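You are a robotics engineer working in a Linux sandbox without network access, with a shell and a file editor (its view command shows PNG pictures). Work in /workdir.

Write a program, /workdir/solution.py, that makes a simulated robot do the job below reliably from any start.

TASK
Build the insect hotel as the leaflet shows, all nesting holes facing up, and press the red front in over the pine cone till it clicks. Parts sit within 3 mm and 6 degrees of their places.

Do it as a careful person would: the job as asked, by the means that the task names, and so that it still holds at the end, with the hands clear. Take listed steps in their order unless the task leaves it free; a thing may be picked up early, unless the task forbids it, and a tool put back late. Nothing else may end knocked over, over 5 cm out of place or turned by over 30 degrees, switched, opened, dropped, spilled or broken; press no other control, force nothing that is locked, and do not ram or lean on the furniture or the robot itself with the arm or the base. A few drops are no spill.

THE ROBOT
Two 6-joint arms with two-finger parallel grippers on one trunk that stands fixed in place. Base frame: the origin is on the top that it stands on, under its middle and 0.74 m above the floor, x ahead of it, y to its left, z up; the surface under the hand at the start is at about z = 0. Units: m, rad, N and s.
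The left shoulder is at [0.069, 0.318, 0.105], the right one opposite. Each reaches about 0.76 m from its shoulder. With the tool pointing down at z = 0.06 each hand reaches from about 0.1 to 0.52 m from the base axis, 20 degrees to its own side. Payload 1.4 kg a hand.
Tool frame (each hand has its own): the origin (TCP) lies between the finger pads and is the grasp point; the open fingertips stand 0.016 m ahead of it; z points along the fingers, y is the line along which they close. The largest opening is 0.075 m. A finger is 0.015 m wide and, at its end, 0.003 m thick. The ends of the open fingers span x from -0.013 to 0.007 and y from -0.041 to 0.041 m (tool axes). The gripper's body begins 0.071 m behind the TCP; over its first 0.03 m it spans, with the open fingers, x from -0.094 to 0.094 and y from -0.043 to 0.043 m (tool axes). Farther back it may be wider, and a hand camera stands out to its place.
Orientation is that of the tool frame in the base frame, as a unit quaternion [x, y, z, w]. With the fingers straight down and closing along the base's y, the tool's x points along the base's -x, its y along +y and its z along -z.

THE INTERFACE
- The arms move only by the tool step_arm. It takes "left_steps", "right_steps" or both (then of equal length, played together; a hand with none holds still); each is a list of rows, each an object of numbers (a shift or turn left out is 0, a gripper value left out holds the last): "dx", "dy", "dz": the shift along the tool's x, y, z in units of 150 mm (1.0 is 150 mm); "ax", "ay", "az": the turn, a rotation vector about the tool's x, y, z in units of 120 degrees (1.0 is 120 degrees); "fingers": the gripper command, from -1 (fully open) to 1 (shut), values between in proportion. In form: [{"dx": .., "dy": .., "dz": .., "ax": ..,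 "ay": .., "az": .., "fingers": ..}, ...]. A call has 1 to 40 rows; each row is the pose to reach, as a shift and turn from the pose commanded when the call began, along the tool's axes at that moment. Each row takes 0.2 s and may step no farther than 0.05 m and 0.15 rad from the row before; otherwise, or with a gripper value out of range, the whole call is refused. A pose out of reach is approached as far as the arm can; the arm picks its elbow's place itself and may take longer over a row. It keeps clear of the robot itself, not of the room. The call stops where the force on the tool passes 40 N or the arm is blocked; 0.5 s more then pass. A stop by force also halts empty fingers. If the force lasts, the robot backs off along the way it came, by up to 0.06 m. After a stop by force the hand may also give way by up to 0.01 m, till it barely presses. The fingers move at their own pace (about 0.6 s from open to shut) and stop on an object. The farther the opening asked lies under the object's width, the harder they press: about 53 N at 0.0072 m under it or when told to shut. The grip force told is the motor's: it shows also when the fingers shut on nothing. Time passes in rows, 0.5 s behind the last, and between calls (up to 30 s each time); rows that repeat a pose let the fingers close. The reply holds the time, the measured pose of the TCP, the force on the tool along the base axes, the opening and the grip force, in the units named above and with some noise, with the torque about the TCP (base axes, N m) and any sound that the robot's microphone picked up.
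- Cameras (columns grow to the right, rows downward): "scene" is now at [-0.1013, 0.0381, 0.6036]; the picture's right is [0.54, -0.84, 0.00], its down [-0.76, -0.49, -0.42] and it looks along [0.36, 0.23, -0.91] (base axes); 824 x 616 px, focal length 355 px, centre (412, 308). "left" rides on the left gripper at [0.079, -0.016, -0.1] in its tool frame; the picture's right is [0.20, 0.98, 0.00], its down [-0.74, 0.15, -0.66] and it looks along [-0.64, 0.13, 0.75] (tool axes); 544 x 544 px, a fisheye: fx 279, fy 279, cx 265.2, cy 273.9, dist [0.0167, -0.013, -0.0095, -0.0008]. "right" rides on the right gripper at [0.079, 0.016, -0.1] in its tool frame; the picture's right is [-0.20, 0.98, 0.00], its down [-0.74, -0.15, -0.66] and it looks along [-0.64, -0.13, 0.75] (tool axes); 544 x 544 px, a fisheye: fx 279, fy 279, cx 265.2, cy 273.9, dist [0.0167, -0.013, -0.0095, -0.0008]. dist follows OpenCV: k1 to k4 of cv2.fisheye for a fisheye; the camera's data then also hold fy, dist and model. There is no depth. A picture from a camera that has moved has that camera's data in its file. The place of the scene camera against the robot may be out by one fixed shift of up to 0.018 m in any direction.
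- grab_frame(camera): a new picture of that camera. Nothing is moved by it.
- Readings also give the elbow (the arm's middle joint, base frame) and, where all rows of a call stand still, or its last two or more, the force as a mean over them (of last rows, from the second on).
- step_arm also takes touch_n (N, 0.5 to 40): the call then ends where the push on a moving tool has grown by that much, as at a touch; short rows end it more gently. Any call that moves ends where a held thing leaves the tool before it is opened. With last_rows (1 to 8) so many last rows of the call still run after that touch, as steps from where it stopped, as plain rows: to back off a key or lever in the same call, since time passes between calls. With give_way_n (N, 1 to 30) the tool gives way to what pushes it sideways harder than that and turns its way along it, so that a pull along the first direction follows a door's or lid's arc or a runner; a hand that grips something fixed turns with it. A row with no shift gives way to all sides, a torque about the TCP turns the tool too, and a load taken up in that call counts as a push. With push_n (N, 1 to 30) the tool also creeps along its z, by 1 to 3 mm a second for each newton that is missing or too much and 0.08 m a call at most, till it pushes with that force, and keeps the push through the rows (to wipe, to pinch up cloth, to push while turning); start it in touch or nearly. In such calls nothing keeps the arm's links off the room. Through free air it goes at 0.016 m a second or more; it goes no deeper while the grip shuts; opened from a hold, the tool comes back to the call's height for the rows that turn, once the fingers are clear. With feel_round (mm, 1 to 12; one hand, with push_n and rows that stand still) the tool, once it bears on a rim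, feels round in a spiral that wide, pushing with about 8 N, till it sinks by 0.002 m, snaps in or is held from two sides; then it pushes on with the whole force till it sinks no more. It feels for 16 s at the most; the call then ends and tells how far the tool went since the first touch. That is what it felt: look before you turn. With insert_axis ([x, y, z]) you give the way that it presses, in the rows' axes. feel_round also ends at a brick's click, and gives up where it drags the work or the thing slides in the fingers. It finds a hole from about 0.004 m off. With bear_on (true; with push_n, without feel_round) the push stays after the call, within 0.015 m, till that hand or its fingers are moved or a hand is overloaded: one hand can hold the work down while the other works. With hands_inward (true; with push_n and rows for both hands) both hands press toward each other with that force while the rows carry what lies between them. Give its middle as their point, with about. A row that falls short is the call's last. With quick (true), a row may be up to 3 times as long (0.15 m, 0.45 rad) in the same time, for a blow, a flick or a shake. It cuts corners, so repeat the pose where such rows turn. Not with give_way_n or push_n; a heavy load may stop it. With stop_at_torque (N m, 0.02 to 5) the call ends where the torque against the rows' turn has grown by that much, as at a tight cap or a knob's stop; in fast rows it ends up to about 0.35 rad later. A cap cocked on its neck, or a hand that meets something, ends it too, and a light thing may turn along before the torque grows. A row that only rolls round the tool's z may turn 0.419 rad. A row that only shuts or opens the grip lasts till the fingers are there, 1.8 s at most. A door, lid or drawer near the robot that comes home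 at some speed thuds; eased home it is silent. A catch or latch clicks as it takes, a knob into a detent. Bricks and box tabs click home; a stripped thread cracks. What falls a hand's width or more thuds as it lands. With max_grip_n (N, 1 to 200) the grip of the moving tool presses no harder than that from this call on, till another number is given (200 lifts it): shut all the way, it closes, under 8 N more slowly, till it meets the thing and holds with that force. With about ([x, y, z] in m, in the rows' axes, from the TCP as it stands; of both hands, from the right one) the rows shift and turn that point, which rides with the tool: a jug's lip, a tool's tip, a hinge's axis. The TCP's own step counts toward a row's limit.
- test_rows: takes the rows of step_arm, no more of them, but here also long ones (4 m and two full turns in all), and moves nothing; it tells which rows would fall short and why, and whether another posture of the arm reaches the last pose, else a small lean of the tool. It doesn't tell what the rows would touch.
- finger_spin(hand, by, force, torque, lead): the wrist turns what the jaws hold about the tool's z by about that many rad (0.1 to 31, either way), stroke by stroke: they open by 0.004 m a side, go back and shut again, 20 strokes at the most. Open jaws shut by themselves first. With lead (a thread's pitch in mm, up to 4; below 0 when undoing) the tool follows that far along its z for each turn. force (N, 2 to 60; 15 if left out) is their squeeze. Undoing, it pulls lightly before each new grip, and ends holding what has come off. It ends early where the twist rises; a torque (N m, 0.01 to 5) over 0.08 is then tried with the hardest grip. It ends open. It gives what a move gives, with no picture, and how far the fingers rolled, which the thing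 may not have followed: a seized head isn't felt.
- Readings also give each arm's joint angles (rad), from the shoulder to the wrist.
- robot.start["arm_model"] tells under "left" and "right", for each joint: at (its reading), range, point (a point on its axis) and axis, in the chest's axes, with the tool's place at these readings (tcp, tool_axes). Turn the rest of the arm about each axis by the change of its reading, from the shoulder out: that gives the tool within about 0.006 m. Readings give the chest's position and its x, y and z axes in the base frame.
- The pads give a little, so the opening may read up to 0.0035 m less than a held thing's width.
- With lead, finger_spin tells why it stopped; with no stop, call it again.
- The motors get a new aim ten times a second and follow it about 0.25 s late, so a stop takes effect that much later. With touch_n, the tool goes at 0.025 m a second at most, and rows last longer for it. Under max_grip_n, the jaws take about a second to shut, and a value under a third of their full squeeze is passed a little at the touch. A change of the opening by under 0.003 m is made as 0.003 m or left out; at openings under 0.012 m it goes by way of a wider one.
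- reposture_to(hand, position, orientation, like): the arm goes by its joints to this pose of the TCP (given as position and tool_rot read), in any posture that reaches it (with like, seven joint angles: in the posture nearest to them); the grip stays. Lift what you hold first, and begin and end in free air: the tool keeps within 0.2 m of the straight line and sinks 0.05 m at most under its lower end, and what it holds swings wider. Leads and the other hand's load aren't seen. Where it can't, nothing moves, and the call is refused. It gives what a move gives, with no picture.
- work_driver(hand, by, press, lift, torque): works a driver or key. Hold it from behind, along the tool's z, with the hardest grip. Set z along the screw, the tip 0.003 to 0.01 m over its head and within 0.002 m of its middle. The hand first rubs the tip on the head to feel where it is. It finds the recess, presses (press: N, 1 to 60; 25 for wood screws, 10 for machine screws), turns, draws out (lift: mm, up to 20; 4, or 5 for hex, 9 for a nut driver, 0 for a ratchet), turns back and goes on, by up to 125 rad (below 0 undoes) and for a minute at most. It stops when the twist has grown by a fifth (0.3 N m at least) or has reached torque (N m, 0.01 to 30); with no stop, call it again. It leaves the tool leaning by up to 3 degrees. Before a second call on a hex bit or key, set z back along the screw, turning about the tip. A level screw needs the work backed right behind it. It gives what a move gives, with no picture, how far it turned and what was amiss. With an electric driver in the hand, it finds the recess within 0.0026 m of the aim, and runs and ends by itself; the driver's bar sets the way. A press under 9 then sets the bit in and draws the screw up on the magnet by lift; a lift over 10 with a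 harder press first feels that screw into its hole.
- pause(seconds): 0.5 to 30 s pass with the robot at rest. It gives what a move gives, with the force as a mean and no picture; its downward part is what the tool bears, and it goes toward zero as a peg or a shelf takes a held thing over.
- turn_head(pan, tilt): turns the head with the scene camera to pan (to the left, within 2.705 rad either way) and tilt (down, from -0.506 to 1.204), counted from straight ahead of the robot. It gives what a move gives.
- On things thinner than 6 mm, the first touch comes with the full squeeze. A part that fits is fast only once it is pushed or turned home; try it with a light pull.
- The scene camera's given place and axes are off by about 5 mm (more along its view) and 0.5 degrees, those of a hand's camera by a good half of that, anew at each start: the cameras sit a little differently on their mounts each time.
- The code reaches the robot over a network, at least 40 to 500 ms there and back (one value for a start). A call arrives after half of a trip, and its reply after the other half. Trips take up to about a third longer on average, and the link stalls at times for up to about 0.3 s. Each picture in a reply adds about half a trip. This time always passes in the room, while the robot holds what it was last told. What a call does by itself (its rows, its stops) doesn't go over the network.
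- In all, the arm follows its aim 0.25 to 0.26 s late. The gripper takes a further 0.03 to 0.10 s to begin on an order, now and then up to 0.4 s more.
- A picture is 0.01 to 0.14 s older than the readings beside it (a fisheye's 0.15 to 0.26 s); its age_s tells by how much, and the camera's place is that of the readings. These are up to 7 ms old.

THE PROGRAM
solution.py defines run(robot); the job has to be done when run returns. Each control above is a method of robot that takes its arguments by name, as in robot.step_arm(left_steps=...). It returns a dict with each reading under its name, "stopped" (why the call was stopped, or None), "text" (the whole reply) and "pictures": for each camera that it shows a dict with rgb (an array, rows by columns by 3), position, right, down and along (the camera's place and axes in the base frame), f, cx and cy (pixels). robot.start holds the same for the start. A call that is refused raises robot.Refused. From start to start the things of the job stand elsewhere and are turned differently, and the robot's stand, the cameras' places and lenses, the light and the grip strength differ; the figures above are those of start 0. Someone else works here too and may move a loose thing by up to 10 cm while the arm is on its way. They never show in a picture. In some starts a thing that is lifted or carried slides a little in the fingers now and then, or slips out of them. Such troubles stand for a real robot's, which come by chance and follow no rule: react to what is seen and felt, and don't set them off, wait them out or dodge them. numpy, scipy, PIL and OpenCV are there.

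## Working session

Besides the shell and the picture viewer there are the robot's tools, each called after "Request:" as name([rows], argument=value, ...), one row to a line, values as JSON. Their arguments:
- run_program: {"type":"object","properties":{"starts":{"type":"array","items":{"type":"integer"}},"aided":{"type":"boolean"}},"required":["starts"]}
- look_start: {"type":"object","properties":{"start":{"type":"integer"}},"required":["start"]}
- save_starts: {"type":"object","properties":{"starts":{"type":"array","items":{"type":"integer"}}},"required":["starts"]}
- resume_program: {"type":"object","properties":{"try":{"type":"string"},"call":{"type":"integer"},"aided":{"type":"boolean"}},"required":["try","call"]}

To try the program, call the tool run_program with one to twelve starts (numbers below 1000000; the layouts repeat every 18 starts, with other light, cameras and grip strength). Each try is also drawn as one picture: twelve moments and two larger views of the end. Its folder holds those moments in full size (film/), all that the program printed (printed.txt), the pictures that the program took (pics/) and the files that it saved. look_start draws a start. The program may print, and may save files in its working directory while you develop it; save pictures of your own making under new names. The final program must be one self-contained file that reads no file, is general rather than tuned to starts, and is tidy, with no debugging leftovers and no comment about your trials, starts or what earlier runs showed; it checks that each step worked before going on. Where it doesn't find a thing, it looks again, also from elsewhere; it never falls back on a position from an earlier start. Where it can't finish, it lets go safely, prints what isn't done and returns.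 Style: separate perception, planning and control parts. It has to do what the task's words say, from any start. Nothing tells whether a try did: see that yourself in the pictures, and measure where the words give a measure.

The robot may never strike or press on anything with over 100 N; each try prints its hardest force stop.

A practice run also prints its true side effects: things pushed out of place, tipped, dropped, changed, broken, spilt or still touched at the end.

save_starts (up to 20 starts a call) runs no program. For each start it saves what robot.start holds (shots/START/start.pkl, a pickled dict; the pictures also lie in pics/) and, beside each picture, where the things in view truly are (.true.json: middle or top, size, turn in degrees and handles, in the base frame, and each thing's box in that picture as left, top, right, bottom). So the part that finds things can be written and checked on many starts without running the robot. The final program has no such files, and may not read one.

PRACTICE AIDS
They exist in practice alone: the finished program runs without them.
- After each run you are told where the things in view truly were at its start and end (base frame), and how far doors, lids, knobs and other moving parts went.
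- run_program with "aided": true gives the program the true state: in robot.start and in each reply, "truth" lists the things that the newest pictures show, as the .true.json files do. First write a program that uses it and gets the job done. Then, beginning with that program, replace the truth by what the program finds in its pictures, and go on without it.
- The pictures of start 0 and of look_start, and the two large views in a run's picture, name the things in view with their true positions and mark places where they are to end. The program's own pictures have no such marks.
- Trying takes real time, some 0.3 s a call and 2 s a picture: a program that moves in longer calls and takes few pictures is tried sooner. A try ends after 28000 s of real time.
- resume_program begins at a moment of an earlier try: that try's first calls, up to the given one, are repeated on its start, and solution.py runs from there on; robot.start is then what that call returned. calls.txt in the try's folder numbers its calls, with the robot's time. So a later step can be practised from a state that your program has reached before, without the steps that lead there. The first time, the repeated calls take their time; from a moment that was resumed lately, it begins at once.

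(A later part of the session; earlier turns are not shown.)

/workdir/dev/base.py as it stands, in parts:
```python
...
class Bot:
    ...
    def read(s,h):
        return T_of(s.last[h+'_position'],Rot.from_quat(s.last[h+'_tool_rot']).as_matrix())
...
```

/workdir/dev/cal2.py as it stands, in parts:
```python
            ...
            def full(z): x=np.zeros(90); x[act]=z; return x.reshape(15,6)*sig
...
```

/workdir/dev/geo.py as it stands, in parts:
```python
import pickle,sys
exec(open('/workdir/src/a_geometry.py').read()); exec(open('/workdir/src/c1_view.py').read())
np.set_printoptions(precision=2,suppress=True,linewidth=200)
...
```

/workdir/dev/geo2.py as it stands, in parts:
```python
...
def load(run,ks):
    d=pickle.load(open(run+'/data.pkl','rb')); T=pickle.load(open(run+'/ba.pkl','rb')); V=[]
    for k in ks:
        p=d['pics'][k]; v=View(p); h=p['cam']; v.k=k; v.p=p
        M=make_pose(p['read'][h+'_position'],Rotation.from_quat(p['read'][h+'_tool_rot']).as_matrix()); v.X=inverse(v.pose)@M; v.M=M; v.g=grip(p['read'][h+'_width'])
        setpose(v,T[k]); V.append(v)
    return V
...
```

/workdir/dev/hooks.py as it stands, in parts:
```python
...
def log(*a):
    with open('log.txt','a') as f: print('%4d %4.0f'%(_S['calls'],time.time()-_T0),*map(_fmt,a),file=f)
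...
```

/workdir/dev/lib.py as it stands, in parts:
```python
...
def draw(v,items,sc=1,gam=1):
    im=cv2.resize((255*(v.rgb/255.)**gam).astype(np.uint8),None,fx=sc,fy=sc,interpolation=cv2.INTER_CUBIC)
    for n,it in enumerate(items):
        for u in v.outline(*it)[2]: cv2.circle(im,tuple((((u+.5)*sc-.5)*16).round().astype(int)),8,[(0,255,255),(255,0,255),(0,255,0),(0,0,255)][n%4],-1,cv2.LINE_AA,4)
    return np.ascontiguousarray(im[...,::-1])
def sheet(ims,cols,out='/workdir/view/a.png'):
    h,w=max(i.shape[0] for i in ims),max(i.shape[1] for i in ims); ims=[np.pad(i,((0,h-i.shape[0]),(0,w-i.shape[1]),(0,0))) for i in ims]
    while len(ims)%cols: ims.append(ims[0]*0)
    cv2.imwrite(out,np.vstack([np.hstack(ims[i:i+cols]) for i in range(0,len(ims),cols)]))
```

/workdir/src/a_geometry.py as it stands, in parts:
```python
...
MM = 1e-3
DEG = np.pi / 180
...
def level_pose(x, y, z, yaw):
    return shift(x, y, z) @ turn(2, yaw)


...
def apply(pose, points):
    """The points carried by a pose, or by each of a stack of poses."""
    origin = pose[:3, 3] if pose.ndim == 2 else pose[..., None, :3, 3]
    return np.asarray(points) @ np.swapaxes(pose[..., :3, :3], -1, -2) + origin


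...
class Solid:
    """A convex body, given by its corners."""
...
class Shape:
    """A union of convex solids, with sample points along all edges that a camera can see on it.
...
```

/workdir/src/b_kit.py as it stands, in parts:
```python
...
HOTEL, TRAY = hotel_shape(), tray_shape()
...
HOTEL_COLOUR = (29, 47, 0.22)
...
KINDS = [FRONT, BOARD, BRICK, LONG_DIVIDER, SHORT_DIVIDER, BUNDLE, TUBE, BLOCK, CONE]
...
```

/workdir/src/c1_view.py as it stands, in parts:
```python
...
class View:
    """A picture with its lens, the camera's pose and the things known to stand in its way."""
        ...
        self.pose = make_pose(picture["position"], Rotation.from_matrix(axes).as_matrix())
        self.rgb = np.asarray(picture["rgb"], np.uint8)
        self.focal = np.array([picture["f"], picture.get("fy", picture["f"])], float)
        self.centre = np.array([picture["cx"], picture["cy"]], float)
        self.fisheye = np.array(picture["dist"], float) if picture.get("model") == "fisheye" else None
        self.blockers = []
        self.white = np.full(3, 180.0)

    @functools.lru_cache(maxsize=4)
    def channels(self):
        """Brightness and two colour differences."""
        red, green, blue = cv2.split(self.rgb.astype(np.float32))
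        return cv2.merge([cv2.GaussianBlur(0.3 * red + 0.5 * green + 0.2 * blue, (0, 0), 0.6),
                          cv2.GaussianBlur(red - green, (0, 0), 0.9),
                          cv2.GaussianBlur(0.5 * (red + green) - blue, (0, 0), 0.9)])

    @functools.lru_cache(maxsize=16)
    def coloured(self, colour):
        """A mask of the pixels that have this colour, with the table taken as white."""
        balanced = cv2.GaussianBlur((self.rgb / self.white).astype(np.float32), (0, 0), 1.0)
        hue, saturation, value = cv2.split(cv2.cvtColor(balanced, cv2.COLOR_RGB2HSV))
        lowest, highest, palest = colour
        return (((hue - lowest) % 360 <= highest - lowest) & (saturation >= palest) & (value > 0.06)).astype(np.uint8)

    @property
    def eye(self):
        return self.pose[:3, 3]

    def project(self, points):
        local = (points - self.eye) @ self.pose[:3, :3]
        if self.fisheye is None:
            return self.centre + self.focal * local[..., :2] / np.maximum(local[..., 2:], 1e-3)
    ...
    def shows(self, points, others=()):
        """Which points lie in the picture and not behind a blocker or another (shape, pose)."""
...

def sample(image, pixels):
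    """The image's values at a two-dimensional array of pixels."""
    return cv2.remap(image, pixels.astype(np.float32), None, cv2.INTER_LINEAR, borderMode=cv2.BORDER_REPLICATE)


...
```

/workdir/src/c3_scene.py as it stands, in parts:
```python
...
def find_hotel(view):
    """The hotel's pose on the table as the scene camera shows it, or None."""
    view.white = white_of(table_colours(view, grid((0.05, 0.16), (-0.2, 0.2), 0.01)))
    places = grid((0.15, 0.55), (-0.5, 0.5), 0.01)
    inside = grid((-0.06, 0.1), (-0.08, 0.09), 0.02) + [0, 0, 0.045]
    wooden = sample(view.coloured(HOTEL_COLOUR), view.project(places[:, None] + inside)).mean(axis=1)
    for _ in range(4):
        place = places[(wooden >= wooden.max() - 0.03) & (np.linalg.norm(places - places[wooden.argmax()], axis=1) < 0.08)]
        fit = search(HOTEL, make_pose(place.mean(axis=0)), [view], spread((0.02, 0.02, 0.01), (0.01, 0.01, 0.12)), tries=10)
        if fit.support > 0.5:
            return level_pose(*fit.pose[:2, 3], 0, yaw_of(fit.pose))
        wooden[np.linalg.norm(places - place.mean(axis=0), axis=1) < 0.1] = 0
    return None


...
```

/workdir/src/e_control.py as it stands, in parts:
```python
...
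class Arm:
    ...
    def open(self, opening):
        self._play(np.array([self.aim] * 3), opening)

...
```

Request:
run_program(starts=[1,10,11,12,13,14,15,16,17], aided=true)

```text
start 1: the program ran to its end; ended at 155 s after 60 calls; force stops 0; side effects: none; picture: runs/011_start1/film.png
truly, at the start (base frame, m): short divider middle [0.4, 0.055, 0.038], turned 0.0 degrees; long divider middle [0.4, -0.005, 0.038], turned 0.0 degrees; bamboo tube middle [0.164, 0.567, 0.034], turned 38.0 degrees; bamboo tube middle [0.233, 0.613, 0.046], turned 91.0 degrees; bamboo tube middle [0.164, 0.478, 0.012], turned 90.0 degrees; bamboo tube middle [0.17, 0.422, 0.012], turned -88.0 degrees; bamboo tube middle [0.342, 0.611, 0.046], turned -37.0 degrees; bamboo tube middle [0.533, 0.525, 0.012], turned 90.0 degrees; bamboo tube middle [0.305, 0.45, 0.046], turned -150.0 degrees; bamboo tube middle [0.288, 0.082, 0.046], turned 119.0 degrees; drilled block middle [0.145, 0.121, 0.034], turned -174.0 degrees; drilled block middle [0.176, 0.2, 0.034], turned -41.0 degrees; drilled block middle [0.158, -0.019, 0.034], turned -170.0 degrees; nesting brick middle [0.244, -0.166, 0.046], turned 66.0 degrees; reed bundle middle [0.367, 0.363, 0.046], turned -137.0 degrees; pine cone middle [0.444, 0.356, 0.033], turned -112.0 degrees
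truly, at the end (base frame, m): short divider middle [0.4, 0.055, 0.038], turned 0.0 degrees; long divider middle [0.4, -0.005, 0.038], turned 0.0 degrees; bamboo tube middle [0.164, 0.567, 0.034], turned 38.0 degrees; bamboo tube middle [0.233, 0.613, 0.046], turned 91.0 degrees; bamboo tube middle [0.164, 0.478, 0.012], turned 90.0 degrees; bamboo tube middle [0.17, 0.422, 0.012], turned -88.0 degrees; bamboo tube middle [0.342, 0.611, 0.046], turned -37.0 degrees; bamboo tube middle [0.533, 0.525, 0.012], turned 90.0 degrees; bamboo tube middle [0.305, 0.45, 0.046], turned -150.0 degrees; bamboo tube middle [0.288, 0.082, 0.046], turned 119.0 degrees; drilled block middle [0.145, 0.121, 0.034], turned -174.0 degrees; drilled block middle [0.176, 0.2, 0.034], turned -41.0 degrees; drilled block middle [0.158, -0.019, 0.034], turned -170.0 degrees; nesting brick middle [0.244, -0.166, 0.046], turned 66.0 degrees; reed bundle middle [0.367, 0.363, 0.046], turned -137.0 degrees; pine cone middle [0.444, 0.356, 0.033], turned -112.0 degrees

start 10: the program ran to its end; ended at 165 s after 58 calls; force stops 0; side effects: none; picture: runs/011_start10/film.png
truly, at the start (base frame, m): short divider middle [0.4, -0.245, 0.038], turned 0.0 degrees; long divider middle [0.4, -0.305, 0.038], turned 0.0 degrees; bamboo tube middle [0.189, 0.237, 0.034], turned -43.0 degrees; bamboo tube middle [0.17, 0.286, 0.012], turned -88.0 degrees; bamboo tube middle [0.149, 0.051, 0.034], turned 94.0 degrees; bamboo tube middle [0.195, 0.156, 0.034], turned 73.0 degrees; bamboo tube middle [0.305, 0.27, 0.046], turned 110.0 degrees; bamboo tube middle [0.292, 0.369, 0.012], turned -179.0 degrees; bamboo tube middle [0.305, 0.15, 0.046], turned -150.0 degrees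; bamboo tube middle [0.305, 0.09, 0.046], turned -100.0 degrees; drilled block middle [0.282, -0.214, 0.046], turned 8.0 degrees; drilled block middle [0.158, -0.1, 0.034], turned 2.0 degrees; drilled block middle [0.19, -0.205, 0.034], turned 163.0 degrees; nesting brick middle [0.168, -0.439, 0.039], turned -121.0 degrees; reed bundle middle [0.385, 0.09, 0.046], turned -90.0 degrees; pine cone middle [0.468, 0.055, 0.033], turned 19.0 degrees
truly, at the end (base frame, m): short divider middle [0.4, -0.245, 0.038], turned 0.0 degrees; long divider middle [0.4, -0.305, 0.038], turned 0.0 degrees; bamboo tube middle [0.189, 0.237, 0.034], turned -43.0 degrees; bamboo tube middle [0.17, 0.286, 0.012], turned -88.0 degrees; bamboo tube middle [0.149, 0.051, 0.034], turned 94.0 degrees; bamboo tube middle [0.195, 0.156, 0.034], turned 73.0 degrees; bamboo tube middle [0.305, 0.27, 0.046], turned 110.0 degrees; bamboo tube middle [0.292, 0.369, 0.012], turned -179.0 degrees; bamboo tube middle [0.305, 0.15, 0.046], turned -150.0 degrees; bamboo tube middle [0.305, 0.09, 0.046], turned -100.0 degrees; drilled block middle [0.282, -0.214, 0.046], turned 8.0 degrees; drilled block middle [0.158, -0.1, 0.034], turned 2.0 degrees; drilled block middle [0.19, -0.205, 0.034], turned 163.0 degrees; nesting brick middle [0.168, -0.439, 0.039], turned -121.0 degrees; reed bundle middle [0.443, 0.154, 0.046], turned -91.0 degrees; pine cone middle [0.468, 0.055, 0.033], turned 19.0 degrees

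start 11: the program ran to its end; ended at 170 s after 62 calls; force stops 0; side effects: none; picture: runs/011_start11/film.png
truly, at the start (base frame, m): short divider middle [0.4, -0.045, 0.038], turned 0.0 degrees; long divider middle [0.4, -0.105, 0.038], turned 0.0 degrees; bamboo tube middle [0.161, 0.442, 0.012], turned -89.0 degrees; bamboo tube middle [0.171, 0.555, 0.012], turned 49.0 degrees; bamboo tube middle [0.161, 0.35, 0.012], turned 90.0 degrees; bamboo tube middle [0.163, 0.018, 0.034], turned 27.0 degrees; bamboo tube middle [0.522, 0.385, 0.023], turned 94.0 degrees; bamboo tube middle [0.305, 0.41, 0.046], turned 160.0 degrees; bamboo tube middle [0.342, 0.352, 0.046], turned -156.0 degrees; bamboo tube middle [0.307, 0.249, 0.046], turned 72.0 degrees; drilled block middle [0.148, -0.075, 0.034], turned 176.0 degrees; drilled block middle [0.167, -0.162, 0.034], turned 93.0 degrees; drilled block middle [0.284, -0.159, 0.046], turned -135.0 degrees; nesting brick middle [0.217, -0.258, 0.046], turned 7.0 degrees; reed bundle middle [0.385, 0.29, 0.046], turned -90.0 degrees; pine cone middle [0.458, 0.295, 0.033], turned -90.0 degrees
truly, at the end (base frame, m): short divider middle [0.4, -0.045, 0.038], turned 0.0 degrees; long divider middle [0.4, -0.105, 0.038], turned 0.0 degrees; bamboo tube middle [0.161, 0.442, 0.012], turned -89.0 degrees; bamboo tube middle [0.171, 0.555, 0.012], turned 49.0 degrees; bamboo tube middle [0.161, 0.35, 0.012], turned 90.0 degrees; bamboo tube middle [0.163, 0.018, 0.034], turned 27.0 degrees; bamboo tube middle [0.522, 0.385, 0.023], turned 94.0 degrees; bamboo tube middle [0.305, 0.41, 0.046], turned 160.0 degrees; bamboo tube middle [0.342, 0.352, 0.046], turned -156.0 degrees; bamboo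 tube middle [0.307, 0.249, 0.046], turned 72.0 degrees; drilled block middle [0.148, -0.075, 0.034], turned 176.0 degrees; drilled block middle [0.167, -0.162, 0.034], turned 93.0 degrees; drilled block middle [0.284, -0.159, 0.046], turned -135.0 degrees; nesting brick middle [0.217, -0.258, 0.046], turned 7.0 degrees; reed bundle middle [0.385, 0.29, 0.046], turned -90.0 degrees; pine cone middle [0.458, 0.295, 0.033], turned -90.0 degrees

start 12: the program ran to its end; ended at 153 s after 60 calls; force stops 0; side effects: none; picture: runs/011_start12/film.png
truly, at the start (base frame, m): short divider middle [0.4, -0.045, 0.038], turned 0.0 degrees; long divider middle [0.4, -0.105, 0.038], turned 0.0 degrees; bamboo tube middle [0.153, 0.438, 0.034], turned 31.0 degrees; bamboo tube middle [0.273, 0.572, 0.012], turned 179.0 degrees; bamboo tube middle [0.174, 0.153, 0.034], turned 171.0 degrees; bamboo tube middle [0.197, 0.04, 0.034], turned 42.0 degrees; bamboo tube middle [0.336, 0.507, 0.046], turned 7.0 degrees; bamboo tube middle [0.433, 0.564, 0.012], turned 0.0 degrees; bamboo tube middle [0.341, 0.365, 0.046], turned 38.0 degrees; bamboo tube middle [0.305, 0.29, 0.046], turned -100.0 degrees; drilled block middle [0.177, -0.079, 0.039], turned 111.0 degrees; drilled block middle [0.153, 0.085, 0.034], turned -179.0 degrees; drilled block middle [0.279, -0.054, 0.046], turned 166.0 degrees; nesting brick middle [0.146, -0.257, 0.025], turned 79.0 degrees; reed bundle middle [0.385, 0.29, 0.046], turned -90.0 degrees; pine cone middle [0.454, 0.256, 0.033], turned -126.0 degrees
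truly, at the end (base frame, m): short divider middle [0.4, -0.045, 0.038], turned 0.0 degrees; long divider middle [0.4, -0.105, 0.038], turned 0.0 degrees; bamboo tube middle [0.153, 0.438, 0.034], turned 31.0 degrees; bamboo tube middle [0.273, 0.572, 0.012], turned 179.0 degrees; bamboo tube middle [0.174, 0.153, 0.034], turned 171.0 degrees; bamboo tube middle [0.197, 0.04, 0.034], turned 42.0 degrees; bamboo tube middle [0.336, 0.507, 0.046], turned 7.0 degrees; bamboo tube middle [0.433, 0.564, 0.012], turned 0.0 degrees; bamboo tube middle [0.341, 0.365, 0.046], turned 38.0 degrees; bamboo tube middle [0.305, 0.29, 0.046], turned -100.0 degrees; drilled block middle [0.177, -0.079, 0.039], turned 111.0 degrees; drilled block middle [0.153, 0.085, 0.034], turned -179.0 degrees; drilled block middle [0.279, -0.054, 0.046], turned 166.0 degrees; nesting brick middle [0.146, -0.257, 0.025], turned 79.0 degrees; reed bundle middle [0.385, 0.29, 0.046], turned -90.0 degrees; pine cone middle [0.454, 0.256, 0.033], turned -126.0 degrees

start 13: the program ran to its end; ended at 185 s after 62 calls; force stops 0; side effects: none; picture: runs/011_start13/film.png
truly, at the start (base frame, m): short divider middle [0.4, 0.055, 0.038], turned 0.0 degrees; long divider middle [0.4, -0.005, 0.038], turned 0.0 degrees; bamboo tube middle [0.168, 0.614, 0.034], turned 31.0 degrees; bamboo tube middle [0.177, 0.527, 0.034], turned 51.0 degrees; bamboo tube middle [0.173, 0.425, 0.034], turned 93.0 degrees; bamboo tube middle [0.187, 0.182, 0.034], turned 163.0 degrees; bamboo tube middle [0.35, 0.52, 0.046], turned -119.0 degrees; bamboo tube middle [0.486, 0.493, 0.046], turned -33.0 degrees; bamboo tube middle [0.305, 0.45, 0.046], turned -150.0 degrees;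 bamboo tube middle [0.305, 0.39, 0.046], turned -100.0 degrees; drilled block middle [0.156, -0.055, 0.034], turned -44.0 degrees; drilled block middle [0.181, 0.031, 0.034], turned 52.0 degrees; drilled block middle [0.247, 0.051, 0.046], turned -134.0 degrees; nesting brick middle [0.272, -0.168, 0.046], turned -167.0 degrees; reed bundle middle [0.389, 0.406, 0.046], turned -154.0 degrees; pine cone middle [0.458, 0.395, 0.033], turned -90.0 degrees
truly, at the end (base frame, m): short divider middle [0.4, 0.055, 0.038], turned 0.0 degrees; long divider middle [0.4, -0.005, 0.038], turned 0.0 degrees; bamboo tube middle [0.168, 0.614, 0.034], turned 31.0 degrees; bamboo tube middle [0.177, 0.527, 0.034], turned 51.0 degrees; bamboo tube middle [0.187, 0.182, 0.034], turned 163.0 degrees; bamboo tube middle [0.35, 0.52, 0.046], turned -119.0 degrees; bamboo tube middle [0.486, 0.493, 0.046], turned -33.0 degrees; bamboo tube middle [0.305, 0.45, 0.046], turned -150.0 degrees; bamboo tube middle [0.305, 0.39, 0.046], turned -100.0 degrees; drilled block middle [0.156, -0.055, 0.034], turned -44.0 degrees; drilled block middle [0.181, 0.031, 0.034], turned 52.0 degrees; drilled block middle [0.247, 0.051, 0.046], turned -134.0 degrees; nesting brick middle [0.272, -0.168, 0.046], turned -167.0 degrees; reed bundle middle [0.389, 0.406, 0.046], turned -154.0 degrees; pine cone middle [0.458, 0.395, 0.033], turned -90.0 degrees; roof board middle [0.4, -0.074, 0.052], turned 0.0 degrees

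start 14: the program ran to its end; ended at 167 s after 60 calls; force stops 0; side effects: none; picture: runs/011_start14/film.png
truly, at the start (base frame, m): short divider middle [0.4, -0.145, 0.038], turned 0.0 degrees; long divider middle [0.4, -0.205, 0.038], turned 0.0 degrees; bamboo tube middle [0.168, 0.341, 0.034], turned -52.0 degrees; bamboo tube middle [0.217, 0.408, 0.046], turned 146.0 degrees; bamboo tube middle [0.179, 0.031, 0.034], turned -179.0 degrees; bamboo tube middle [0.186, 0.189, 0.034], turned -173.0 degrees; bamboo tube middle [0.305, 0.37, 0.046], turned 110.0 degrees; bamboo tube middle [0.292, 0.459, 0.012], turned 2.0 degrees; bamboo tube middle [0.354, 0.271, 0.046], turned 11.0 degrees; bamboo tube middle [0.305, 0.19, 0.046], turned -100.0 degrees; drilled block middle [0.283, -0.253, 0.046], turned -176.0 degrees; drilled block middle [0.16, 0.112, 0.034], turned -136.0 degrees; drilled block middle [0.177, -0.131, 0.034], turned -48.0 degrees; nesting brick middle [0.261, -0.354, 0.046], turned -174.0 degrees; reed bundle middle [0.385, 0.19, 0.046], turned -90.0 degrees; pine cone middle [0.448, 0.189, 0.033], turned 158.0 degrees
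truly, at the end (base frame, m): short divider middle [0.4, -0.145, 0.038], turned 0.0 degrees; long divider middle [0.4, -0.205, 0.038], turned 0.0 degrees; bamboo tube middle [0.168, 0.341, 0.034], turned -52.0 degrees; bamboo tube middle [0.217, 0.408, 0.046], turned 146.0 degrees; bamboo tube middle [0.179, 0.031, 0.034], turned -179.0 degrees; bamboo tube middle [0.186, 0.189, 0.034], turned -173.0 degrees; bamboo tube middle [0.305, 0.37, 0.046], turned 110.0 degrees; bamboo tube middle [0.292, 0.459, 0.012], turned 2.0 degrees; bamboo tube middle [0.354, 0.271, 0.046], turned 11.0 degrees; bamboo tube middle [0.305, 0.19, 0.046], turned -100.0 degrees; drilled block middle [0.283, -0.253, 0.046], turned -176.0 degrees; drilled block middle [0.16, 0.112, 0.034], turned -136.0 degrees; drilled block middle [0.177, -0.131, 0.034], turned -48.0 degrees; nesting brick middle [0.261, -0.354, 0.046], turned -174.0 degrees; reed bundle middle [0.385, 0.19, 0.046], turned -90.0 degrees; pine cone middle [0.448, 0.189, 0.033], turned 158.0 degrees

start 15: the program ran to its end; ended at 170 s after 60 calls; force stops 0; side effects: none; picture: runs/011_start15/film.png
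truly, at the start (base frame, m): short divider middle [0.4, -0.145, 0.038], turned 0.0 degrees; long divider middle [0.4, -0.205, 0.038], turned 0.0 degrees; bamboo tube middle [0.224, 0.41, 0.046], turned 102.0 degrees; bamboo tube middle [0.174, 0.315, 0.012], turned -83.0 degrees; bamboo tube middle [0.151, 0.213, 0.034], turned 89.0 degrees; bamboo tube middle [0.185, 0.142, 0.034], turned 49.0 degrees; bamboo tube middle [0.305, 0.37, 0.046], turned 110.0 degrees; bamboo tube middle [0.305, 0.31, 0.046], turned 160.0 degrees; bamboo tube middle [0.305, 0.25, 0.046], turned -150.0 degrees; bamboo tube middle [0.305, 0.19, 0.046], turned -100.0 degrees; drilled block middle [0.179, -0.215, 0.039], turned 53.0 degrees; drilled block middle [0.165, -0.075, 0.034], turned -128.0 degrees; drilled block middle [0.271, -0.196, 0.046], turned -145.0 degrees; nesting brick middle [0.173, -0.283, 0.034], turned -89.0 degrees; reed bundle middle [0.385, 0.19, 0.046], turned -90.0 degrees; pine cone middle [0.458, 0.195, 0.033], turned -90.0 degrees
truly, at the end (base frame, m): short divider middle [0.4, -0.145, 0.038], turned 0.0 degrees; long divider middle [0.4, -0.205, 0.038], turned 0.0 degrees; bamboo tube middle [0.224, 0.41, 0.046], turned 102.0 degrees; bamboo tube middle [0.174, 0.315, 0.012], turned -83.0 degrees; bamboo tube middle [0.151, 0.213, 0.034], turned 89.0 degrees; bamboo tube middle [0.185, 0.142, 0.034], turned 49.0 degrees; bamboo tube middle [0.305, 0.37, 0.046], turned 110.0 degrees; bamboo tube middle [0.305, 0.31, 0.046], turned 160.0 degrees; bamboo tube middle [0.305, 0.25, 0.046], turned -150.0 degrees; bamboo tube middle [0.305, 0.19, 0.046], turned -100.0 degrees; drilled block middle [0.179, -0.215, 0.039], turned 53.0 degrees; drilled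 block middle [0.165, -0.075, 0.034], turned -128.0 degrees; drilled block middle [0.271, -0.196, 0.046], turned -145.0 degrees; nesting brick middle [0.173, -0.283, 0.034], turned -89.0 degrees; reed bundle middle [0.385, 0.19, 0.046], turned -90.0 degrees; pine cone middle [0.458, 0.195, 0.033], turned -90.0 degrees

start 16: the program ran to its end; ended at 165 s after 60 calls; force stops 0; side effects: none; picture: runs/011_start16/film.png
truly, at the start (base frame, m): short divider middle [0.4, -0.195, 0.038], turned 0.0 degrees; long divider middle [0.4, -0.255, 0.038], turned 0.0 degrees; bamboo tube middle [0.191, 0.255, 0.034], turned -8.0 degrees; bamboo tube middle [0.194, 0.311, 0.034], turned 28.0 degrees; bamboo tube middle [0.186, 0.048, 0.034], turned 33.0 degrees; bamboo tube middle [0.16, 0.151, 0.012], turned -77.0 degrees; bamboo tube middle [0.331, 0.414, 0.012], turned 4.0 degrees; bamboo tube middle [0.305, 0.26, 0.046], turned 160.0 degrees; bamboo tube middle [0.35, 0.198, 0.046], turned 31.0 degrees; bamboo tube middle [0.305, 0.14, 0.046], turned -100.0 degrees; drilled block middle [0.171, -0.232, 0.034], turned -154.0 degrees; drilled block middle [0.158, -0.173, 0.012], turned 111.0 degrees; drilled block middle [0.252, -0.31, 0.046], turned -90.0 degrees; nesting brick middle [0.271, -0.443, 0.044], turned 117.0 degrees; reed bundle middle [0.383, 0.119, 0.046], turned 79.0 degrees; pine cone middle [0.461, 0.124, 0.033], turned 60.0 degrees
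truly, at the end (base frame, m): short divider middle [0.4, -0.195, 0.038], turned 0.0 degrees; long divider middle [0.4, -0.255, 0.038], turned 0.0 degrees; bamboo tube middle [0.191, 0.255, 0.034], turned -8.0 degrees; bamboo tube middle [0.194, 0.311, 0.034], turned 28.0 degrees; bamboo tube middle [0.186, 0.048, 0.034], turned 33.0 degrees; bamboo tube middle [0.16, 0.151, 0.012], turned -77.0 degrees; bamboo tube middle [0.331, 0.414, 0.012], turned 4.0 degrees; bamboo tube middle [0.305, 0.26, 0.046], turned 160.0 degrees; bamboo tube middle [0.35, 0.198, 0.046], turned 31.0 degrees; bamboo tube middle [0.305, 0.14, 0.046], turned -100.0 degrees; drilled block middle [0.171, -0.232, 0.034], turned -154.0 degrees; drilled block middle [0.158, -0.173, 0.012], turned 111.0 degrees; drilled block middle [0.252, -0.31, 0.046], turned -90.0 degrees; nesting brick middle [0.21, -0.485, 0.034], turned 103.0 degrees; reed bundle middle [0.383, 0.119, 0.046], turned 79.0 degrees; pine cone middle [0.461, 0.124, 0.033], turned 60.0 degrees

start 17: the program ran to its end; ended at 169 s after 60 calls; force stops 0; side effects: none; picture: runs/011_start17/film.png
truly, at the start (base frame, m): short divider middle [0.4, -0.145, 0.038], turned 0.0 degrees; long divider middle [0.4, -0.205, 0.038], turned 0.0 degrees; bamboo tube middle [0.217, 0.414, 0.046], turned 28.0 degrees; bamboo tube middle [0.149, 0.038, 0.034], turned -76.0 degrees; bamboo tube middle [0.152, 0.304, 0.034], turned 122.0 degrees; bamboo tube middle [0.305, 0.37, 0.046], turned 110.0 degrees; bamboo tube middle [0.353, 0.309, 0.046], turned -16.0 degrees; bamboo tube middle [0.305, 0.25, 0.046], turned -150.0 degrees; bamboo tube middle [0.48, 0.252, 0.046], turned -99.0 degrees; drilled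 block middle [0.151, -0.212, 0.034], turned 22.0 degrees; drilled block middle [0.157, -0.066, 0.034], turned 158.0 degrees; drilled block middle [0.282, -0.147, 0.046], turned 96.0 degrees; nesting brick middle [0.227, -0.304, 0.046], turned -22.0 degrees; reed bundle middle [0.385, 0.19, 0.046], turned -90.0 degrees; pine cone middle [0.465, 0.168, 0.033], turned -97.0 degrees; roof board middle [0.4, -0.274, 0.052], turned 0.0 degrees
truly, at the end (base frame, m): short divider middle [0.4, -0.145, 0.038], turned 0.0 degrees; long divider middle [0.4, -0.205, 0.038], turned 0.0 degrees; bamboo tube middle [0.217, 0.414, 0.046], turned 28.0 degrees; bamboo tube middle [0.148, 0.375, 0.034], turned 70.0 degrees; bamboo tube middle [0.149, 0.038, 0.034], turned -76.0 degrees; bamboo tube middle [0.152, 0.304, 0.034], turned 122.0 degrees; bamboo tube middle [0.305, 0.37, 0.046], turned 110.0 degrees; bamboo tube middle [0.353, 0.309, 0.046], turned -16.0 degrees; bamboo tube middle [0.305, 0.25, 0.046], turned -150.0 degrees; bamboo tube middle [0.48, 0.252, 0.046], turned -99.0 degrees; drilled block middle [0.151, -0.212, 0.034], turned 22.0 degrees; drilled block middle [0.157, -0.066, 0.034], turned 158.0 degrees; drilled block middle [0.282, -0.147, 0.046], turned 96.0 degrees; nesting brick middle [0.227, -0.304, 0.046], turned -22.0 degrees; reed bundle middle [0.385, 0.19, 0.046], turned -90.0 degrees; pine cone middle [0.465, 0.168, 0.033], turned -97.0 degrees
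```

```bash
cd /workdir; cat >> dev/lib.py <<'E'
_SH={}
def load_view(f):
    d=pickle.load(open(f,'rb')); v=View.__new__(View); v.__dict__=d; v.rgb=cv2.imdecode(d['rgb'],-1); bl=[]
    for cs,p,g in d['blockers']:
        k=np.vstack(cs).tobytes()
        if k not in _SH: _SH[k]=Shape([Solid(c) for c in cs],spacing=1)
        bl.append((_SH[k],p,g))
    v.blockers=bl; return v
def rundir(s,n=None): return sorted(glob.glob('/workdir/runs/%s_start%d'%('%03d'%n if n else '*',s)))[-1]
def survey_dir(s): return rundir(s,9 if s in(0,5) else 10 if s in(2,3,4,6,7,8,9) else 11)
def run_hotel(d):
    w=[l for l in open(d+'/log.txt') if ' hotel <' in l][0].split('<')[1].split(); return level_pose(float(w[0])*MM,float(w[1])*MM,0,float(w[3][3:])*DEG)
def load_run(d): return run_hotel(d),[load_view(f) for f in sorted(glob.glob(d+'/views/*.pkl'))]
E
cat > dev/t.py <<'E'
exec(open('/workdir/dev/lib.py').read())
H,V=load_run(survey_dir(int(sys.argv[1])))
print(len(V)); print(V[-1].truth[:3])
sheet([cv2.resize(draw(v,[(TRAY,H)]),(480,480)) for v in V[-8:]],4)
E
python dev/t.py 5
```

```text
25
[{'name': 'short divider', 'centre': [0.4, -0.145, 0.038], 'size': [0.117, 0.009, 0.052], 'yaw': 0.0, 'tilt': 0, 'foot_top_z': [0.012, 0.064]}, {'name': 'long divider', 'centre': [0.4, -0.205, 0.038], 'size': [0.165, 0.009, 0.052], 'yaw': 0.0, 'tilt': 0, 'foot_top_z': [0.012, 0.064]}, {'name': 'bamboo tube', 'centre': [0.171, 0.4, 0.034], 'size': [0.024, 0.024, 0.068], 'yaw': -75.0, 'tilt': 0, 'foot_top_z': [0.0, 0.068]}]
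```

View /workdir/view/a.png

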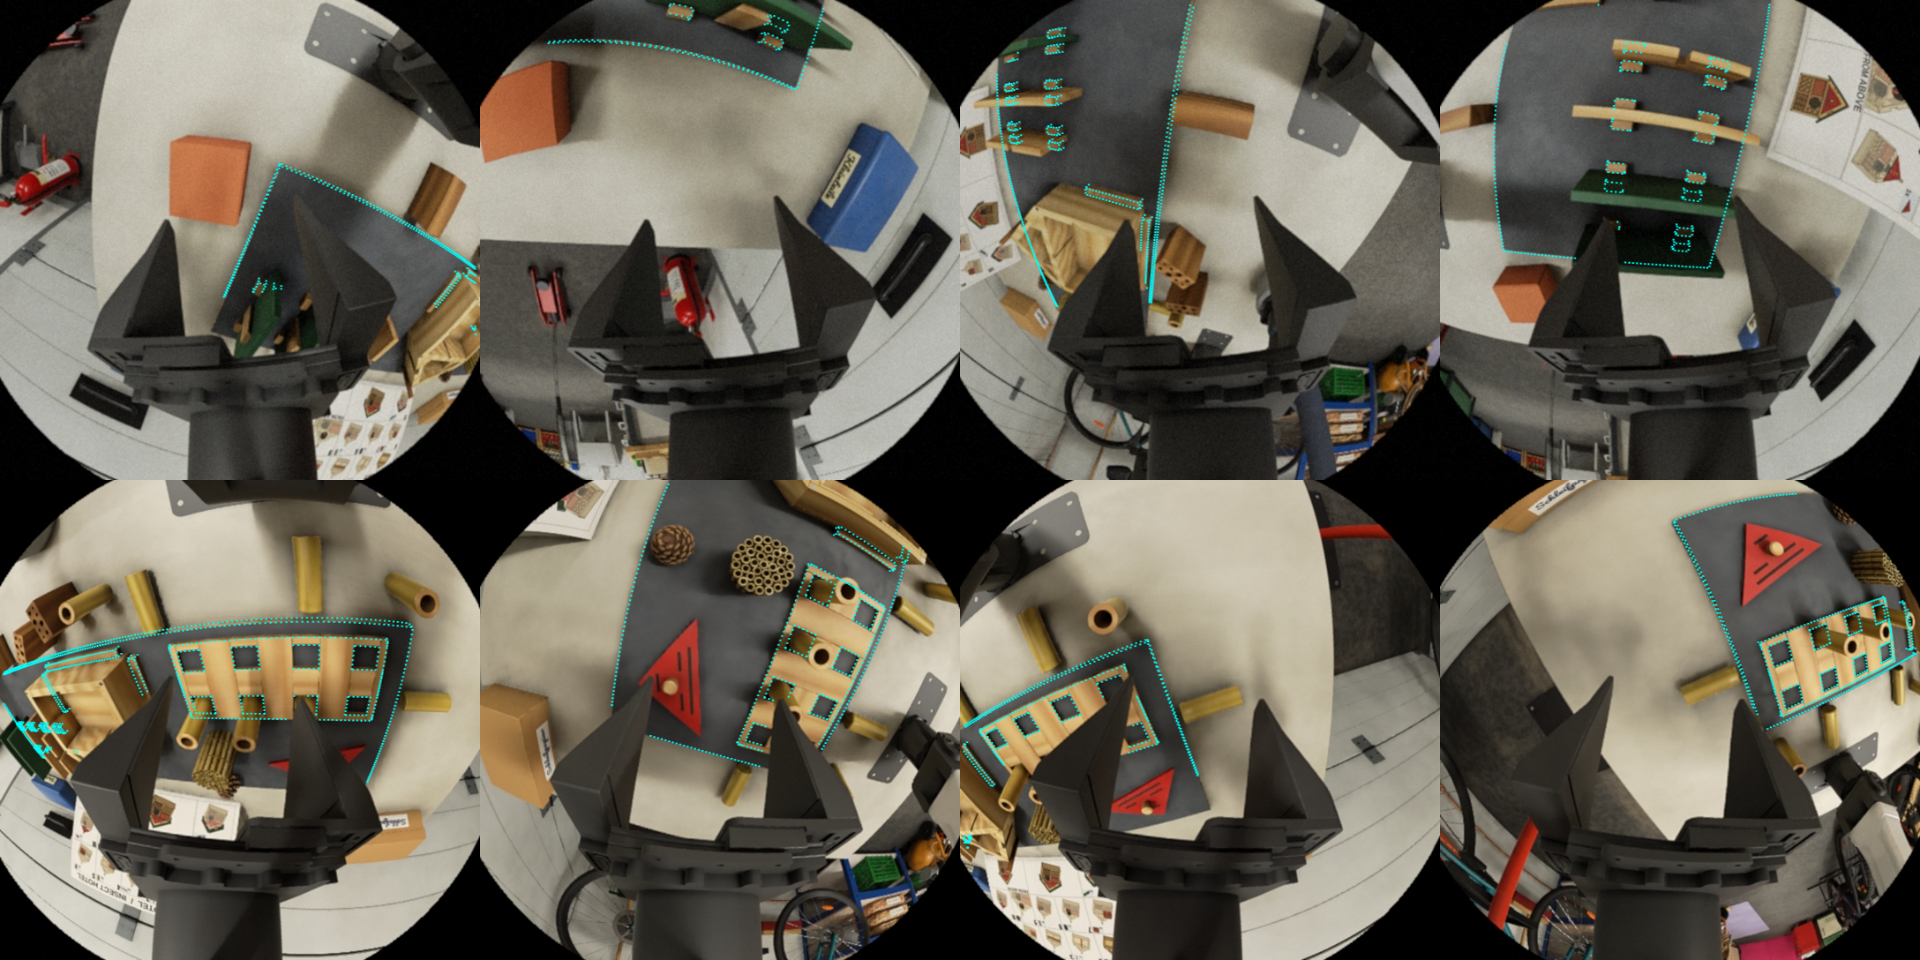

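```bash
cd /workdir; python - <<'E'
p='src/c1_view.py'; s=open(p).read()
s=s.replace('''    @functools.lru_cache(maxsize=4)
    def channels''','''    @functools.lru_cache(maxsize=8)
    def channels''')
s=s.replace('''    @functools.lru_cache(maxsize=16)
    def coloured(self, colour):
        """A mask of the pixels that have this colour, with the table taken as white."""
        balanced = cv2.GaussianBlur((self.rgb / self.white).astype(np.float32), (0, 0), 1.0)
        hue, saturation, value = cv2.split(cv2.cvtColor(balanced, cv2.COLOR_RGB2HSV))
        lowest, highest, palest = colour
        return (((hue - lowest) % 360 <= highest - lowest) & (saturation >= palest) & (value > 0.06)).astype(np.uint8)
''','''    @functools.lru_cache(maxsize=8)
    def smoothed(self):
        return cv2.GaussianBlur(self.rgb, (0, 0), 1.0)

    def tints(self, points):
        """Hue, saturation and value where the points show, with the table taken as white."""
        pixels = np.clip(self.project(points).round().astype(int), 0, np.array(self.rgb.shape[1::-1]) - 1)
        balanced = (self.smoothed()[pixels[..., 1], pixels[..., 0]] / self.white).astype(np.float32)
        return cv2.cvtColor(balanced.reshape(1, -1, 3), cv2.COLOR_RGB2HSV).reshape(points.shape) if points.size else balanced
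''')
s=s.replace('''def sample(image, pixels):''','''def has_colour(tints, colour):
    lowest, highest, palest = colour
    return ((tints[..., 0] - lowest) % 360 <= highest - lowest) & (tints[..., 1] >= palest) & (tints[..., 2] > 0.05)


def sample(image, pixels):''')
open(p,'w').write(s)
p='src/c3_scene.py'; s=open(p).read()
s=s.replace("sample(view.coloured(HOTEL_COLOUR), view.project(places[:, None] + inside)).mean(axis=1)","has_colour(view.tints(places[:, None] + inside), HOTEL_COLOUR).mean(axis=1)")
open(p,'w').write(s)
E
cat > dev/t.py <<'E'
exec(open('/workdir/dev/lib.py').read())
ims=[]
for s in map(int,sys.argv[1:]):
    H,V=load_run(survey_dir(s)); t=time.time()
    P=apply(H,np.stack(np.meshgrid(np.arange(-.27,.29,.008),np.arange(-.62,.62,.008),np.arange(.004,.09,.012),indexing='ij'),-1)); sh=P.shape[:3]; P=P.reshape(-1,3)
    seen=np.full(len(P),.5); hit=np.zeros((len(KINDS)+1,len(P)))
    for v in V:
        idx=np.flatnonzero(np.linalg.norm(P-v.eye,axis=1)<(.5 if v.fisheye is not None else 2)); idx=idx[v.shows(P[idx])]
        T=v.tints(P[idx]); seen[idx]+=1
        for n,c in enumerate([k.colour for k in KINDS]+[(-20,170,.22)]): hit[n,idx]+=has_colour(T,c)
    print(time.time()-t)
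    vol=(hit/seen).reshape(-1,*sh)
    for n,nm in enumerate([k.name for k in KINDS]+['any','seen']):
        a=vol[n].max(2) if nm!='seen' else (seen.reshape(sh)[:,:,2]/10).clip(0,1)
        im=cv2.applyColorMap((cv2.resize(a[::-1,::-1],None,fx=3,fy=3,interpolation=0)*255).astype(np.uint8),cv2.COLORMAP_JET); cv2.putText(im,nm,(5,15),0,.5,(255,255,255)); ims.append(im)
    ims.append(cv2.resize(V[16].rgb[:380,:,::-1],ims[0].shape[1::-1]))
sheet(ims,4)
E
python dev/t.py 5 11
```

```text
1.5540580749511719
1.5096616744995117
```

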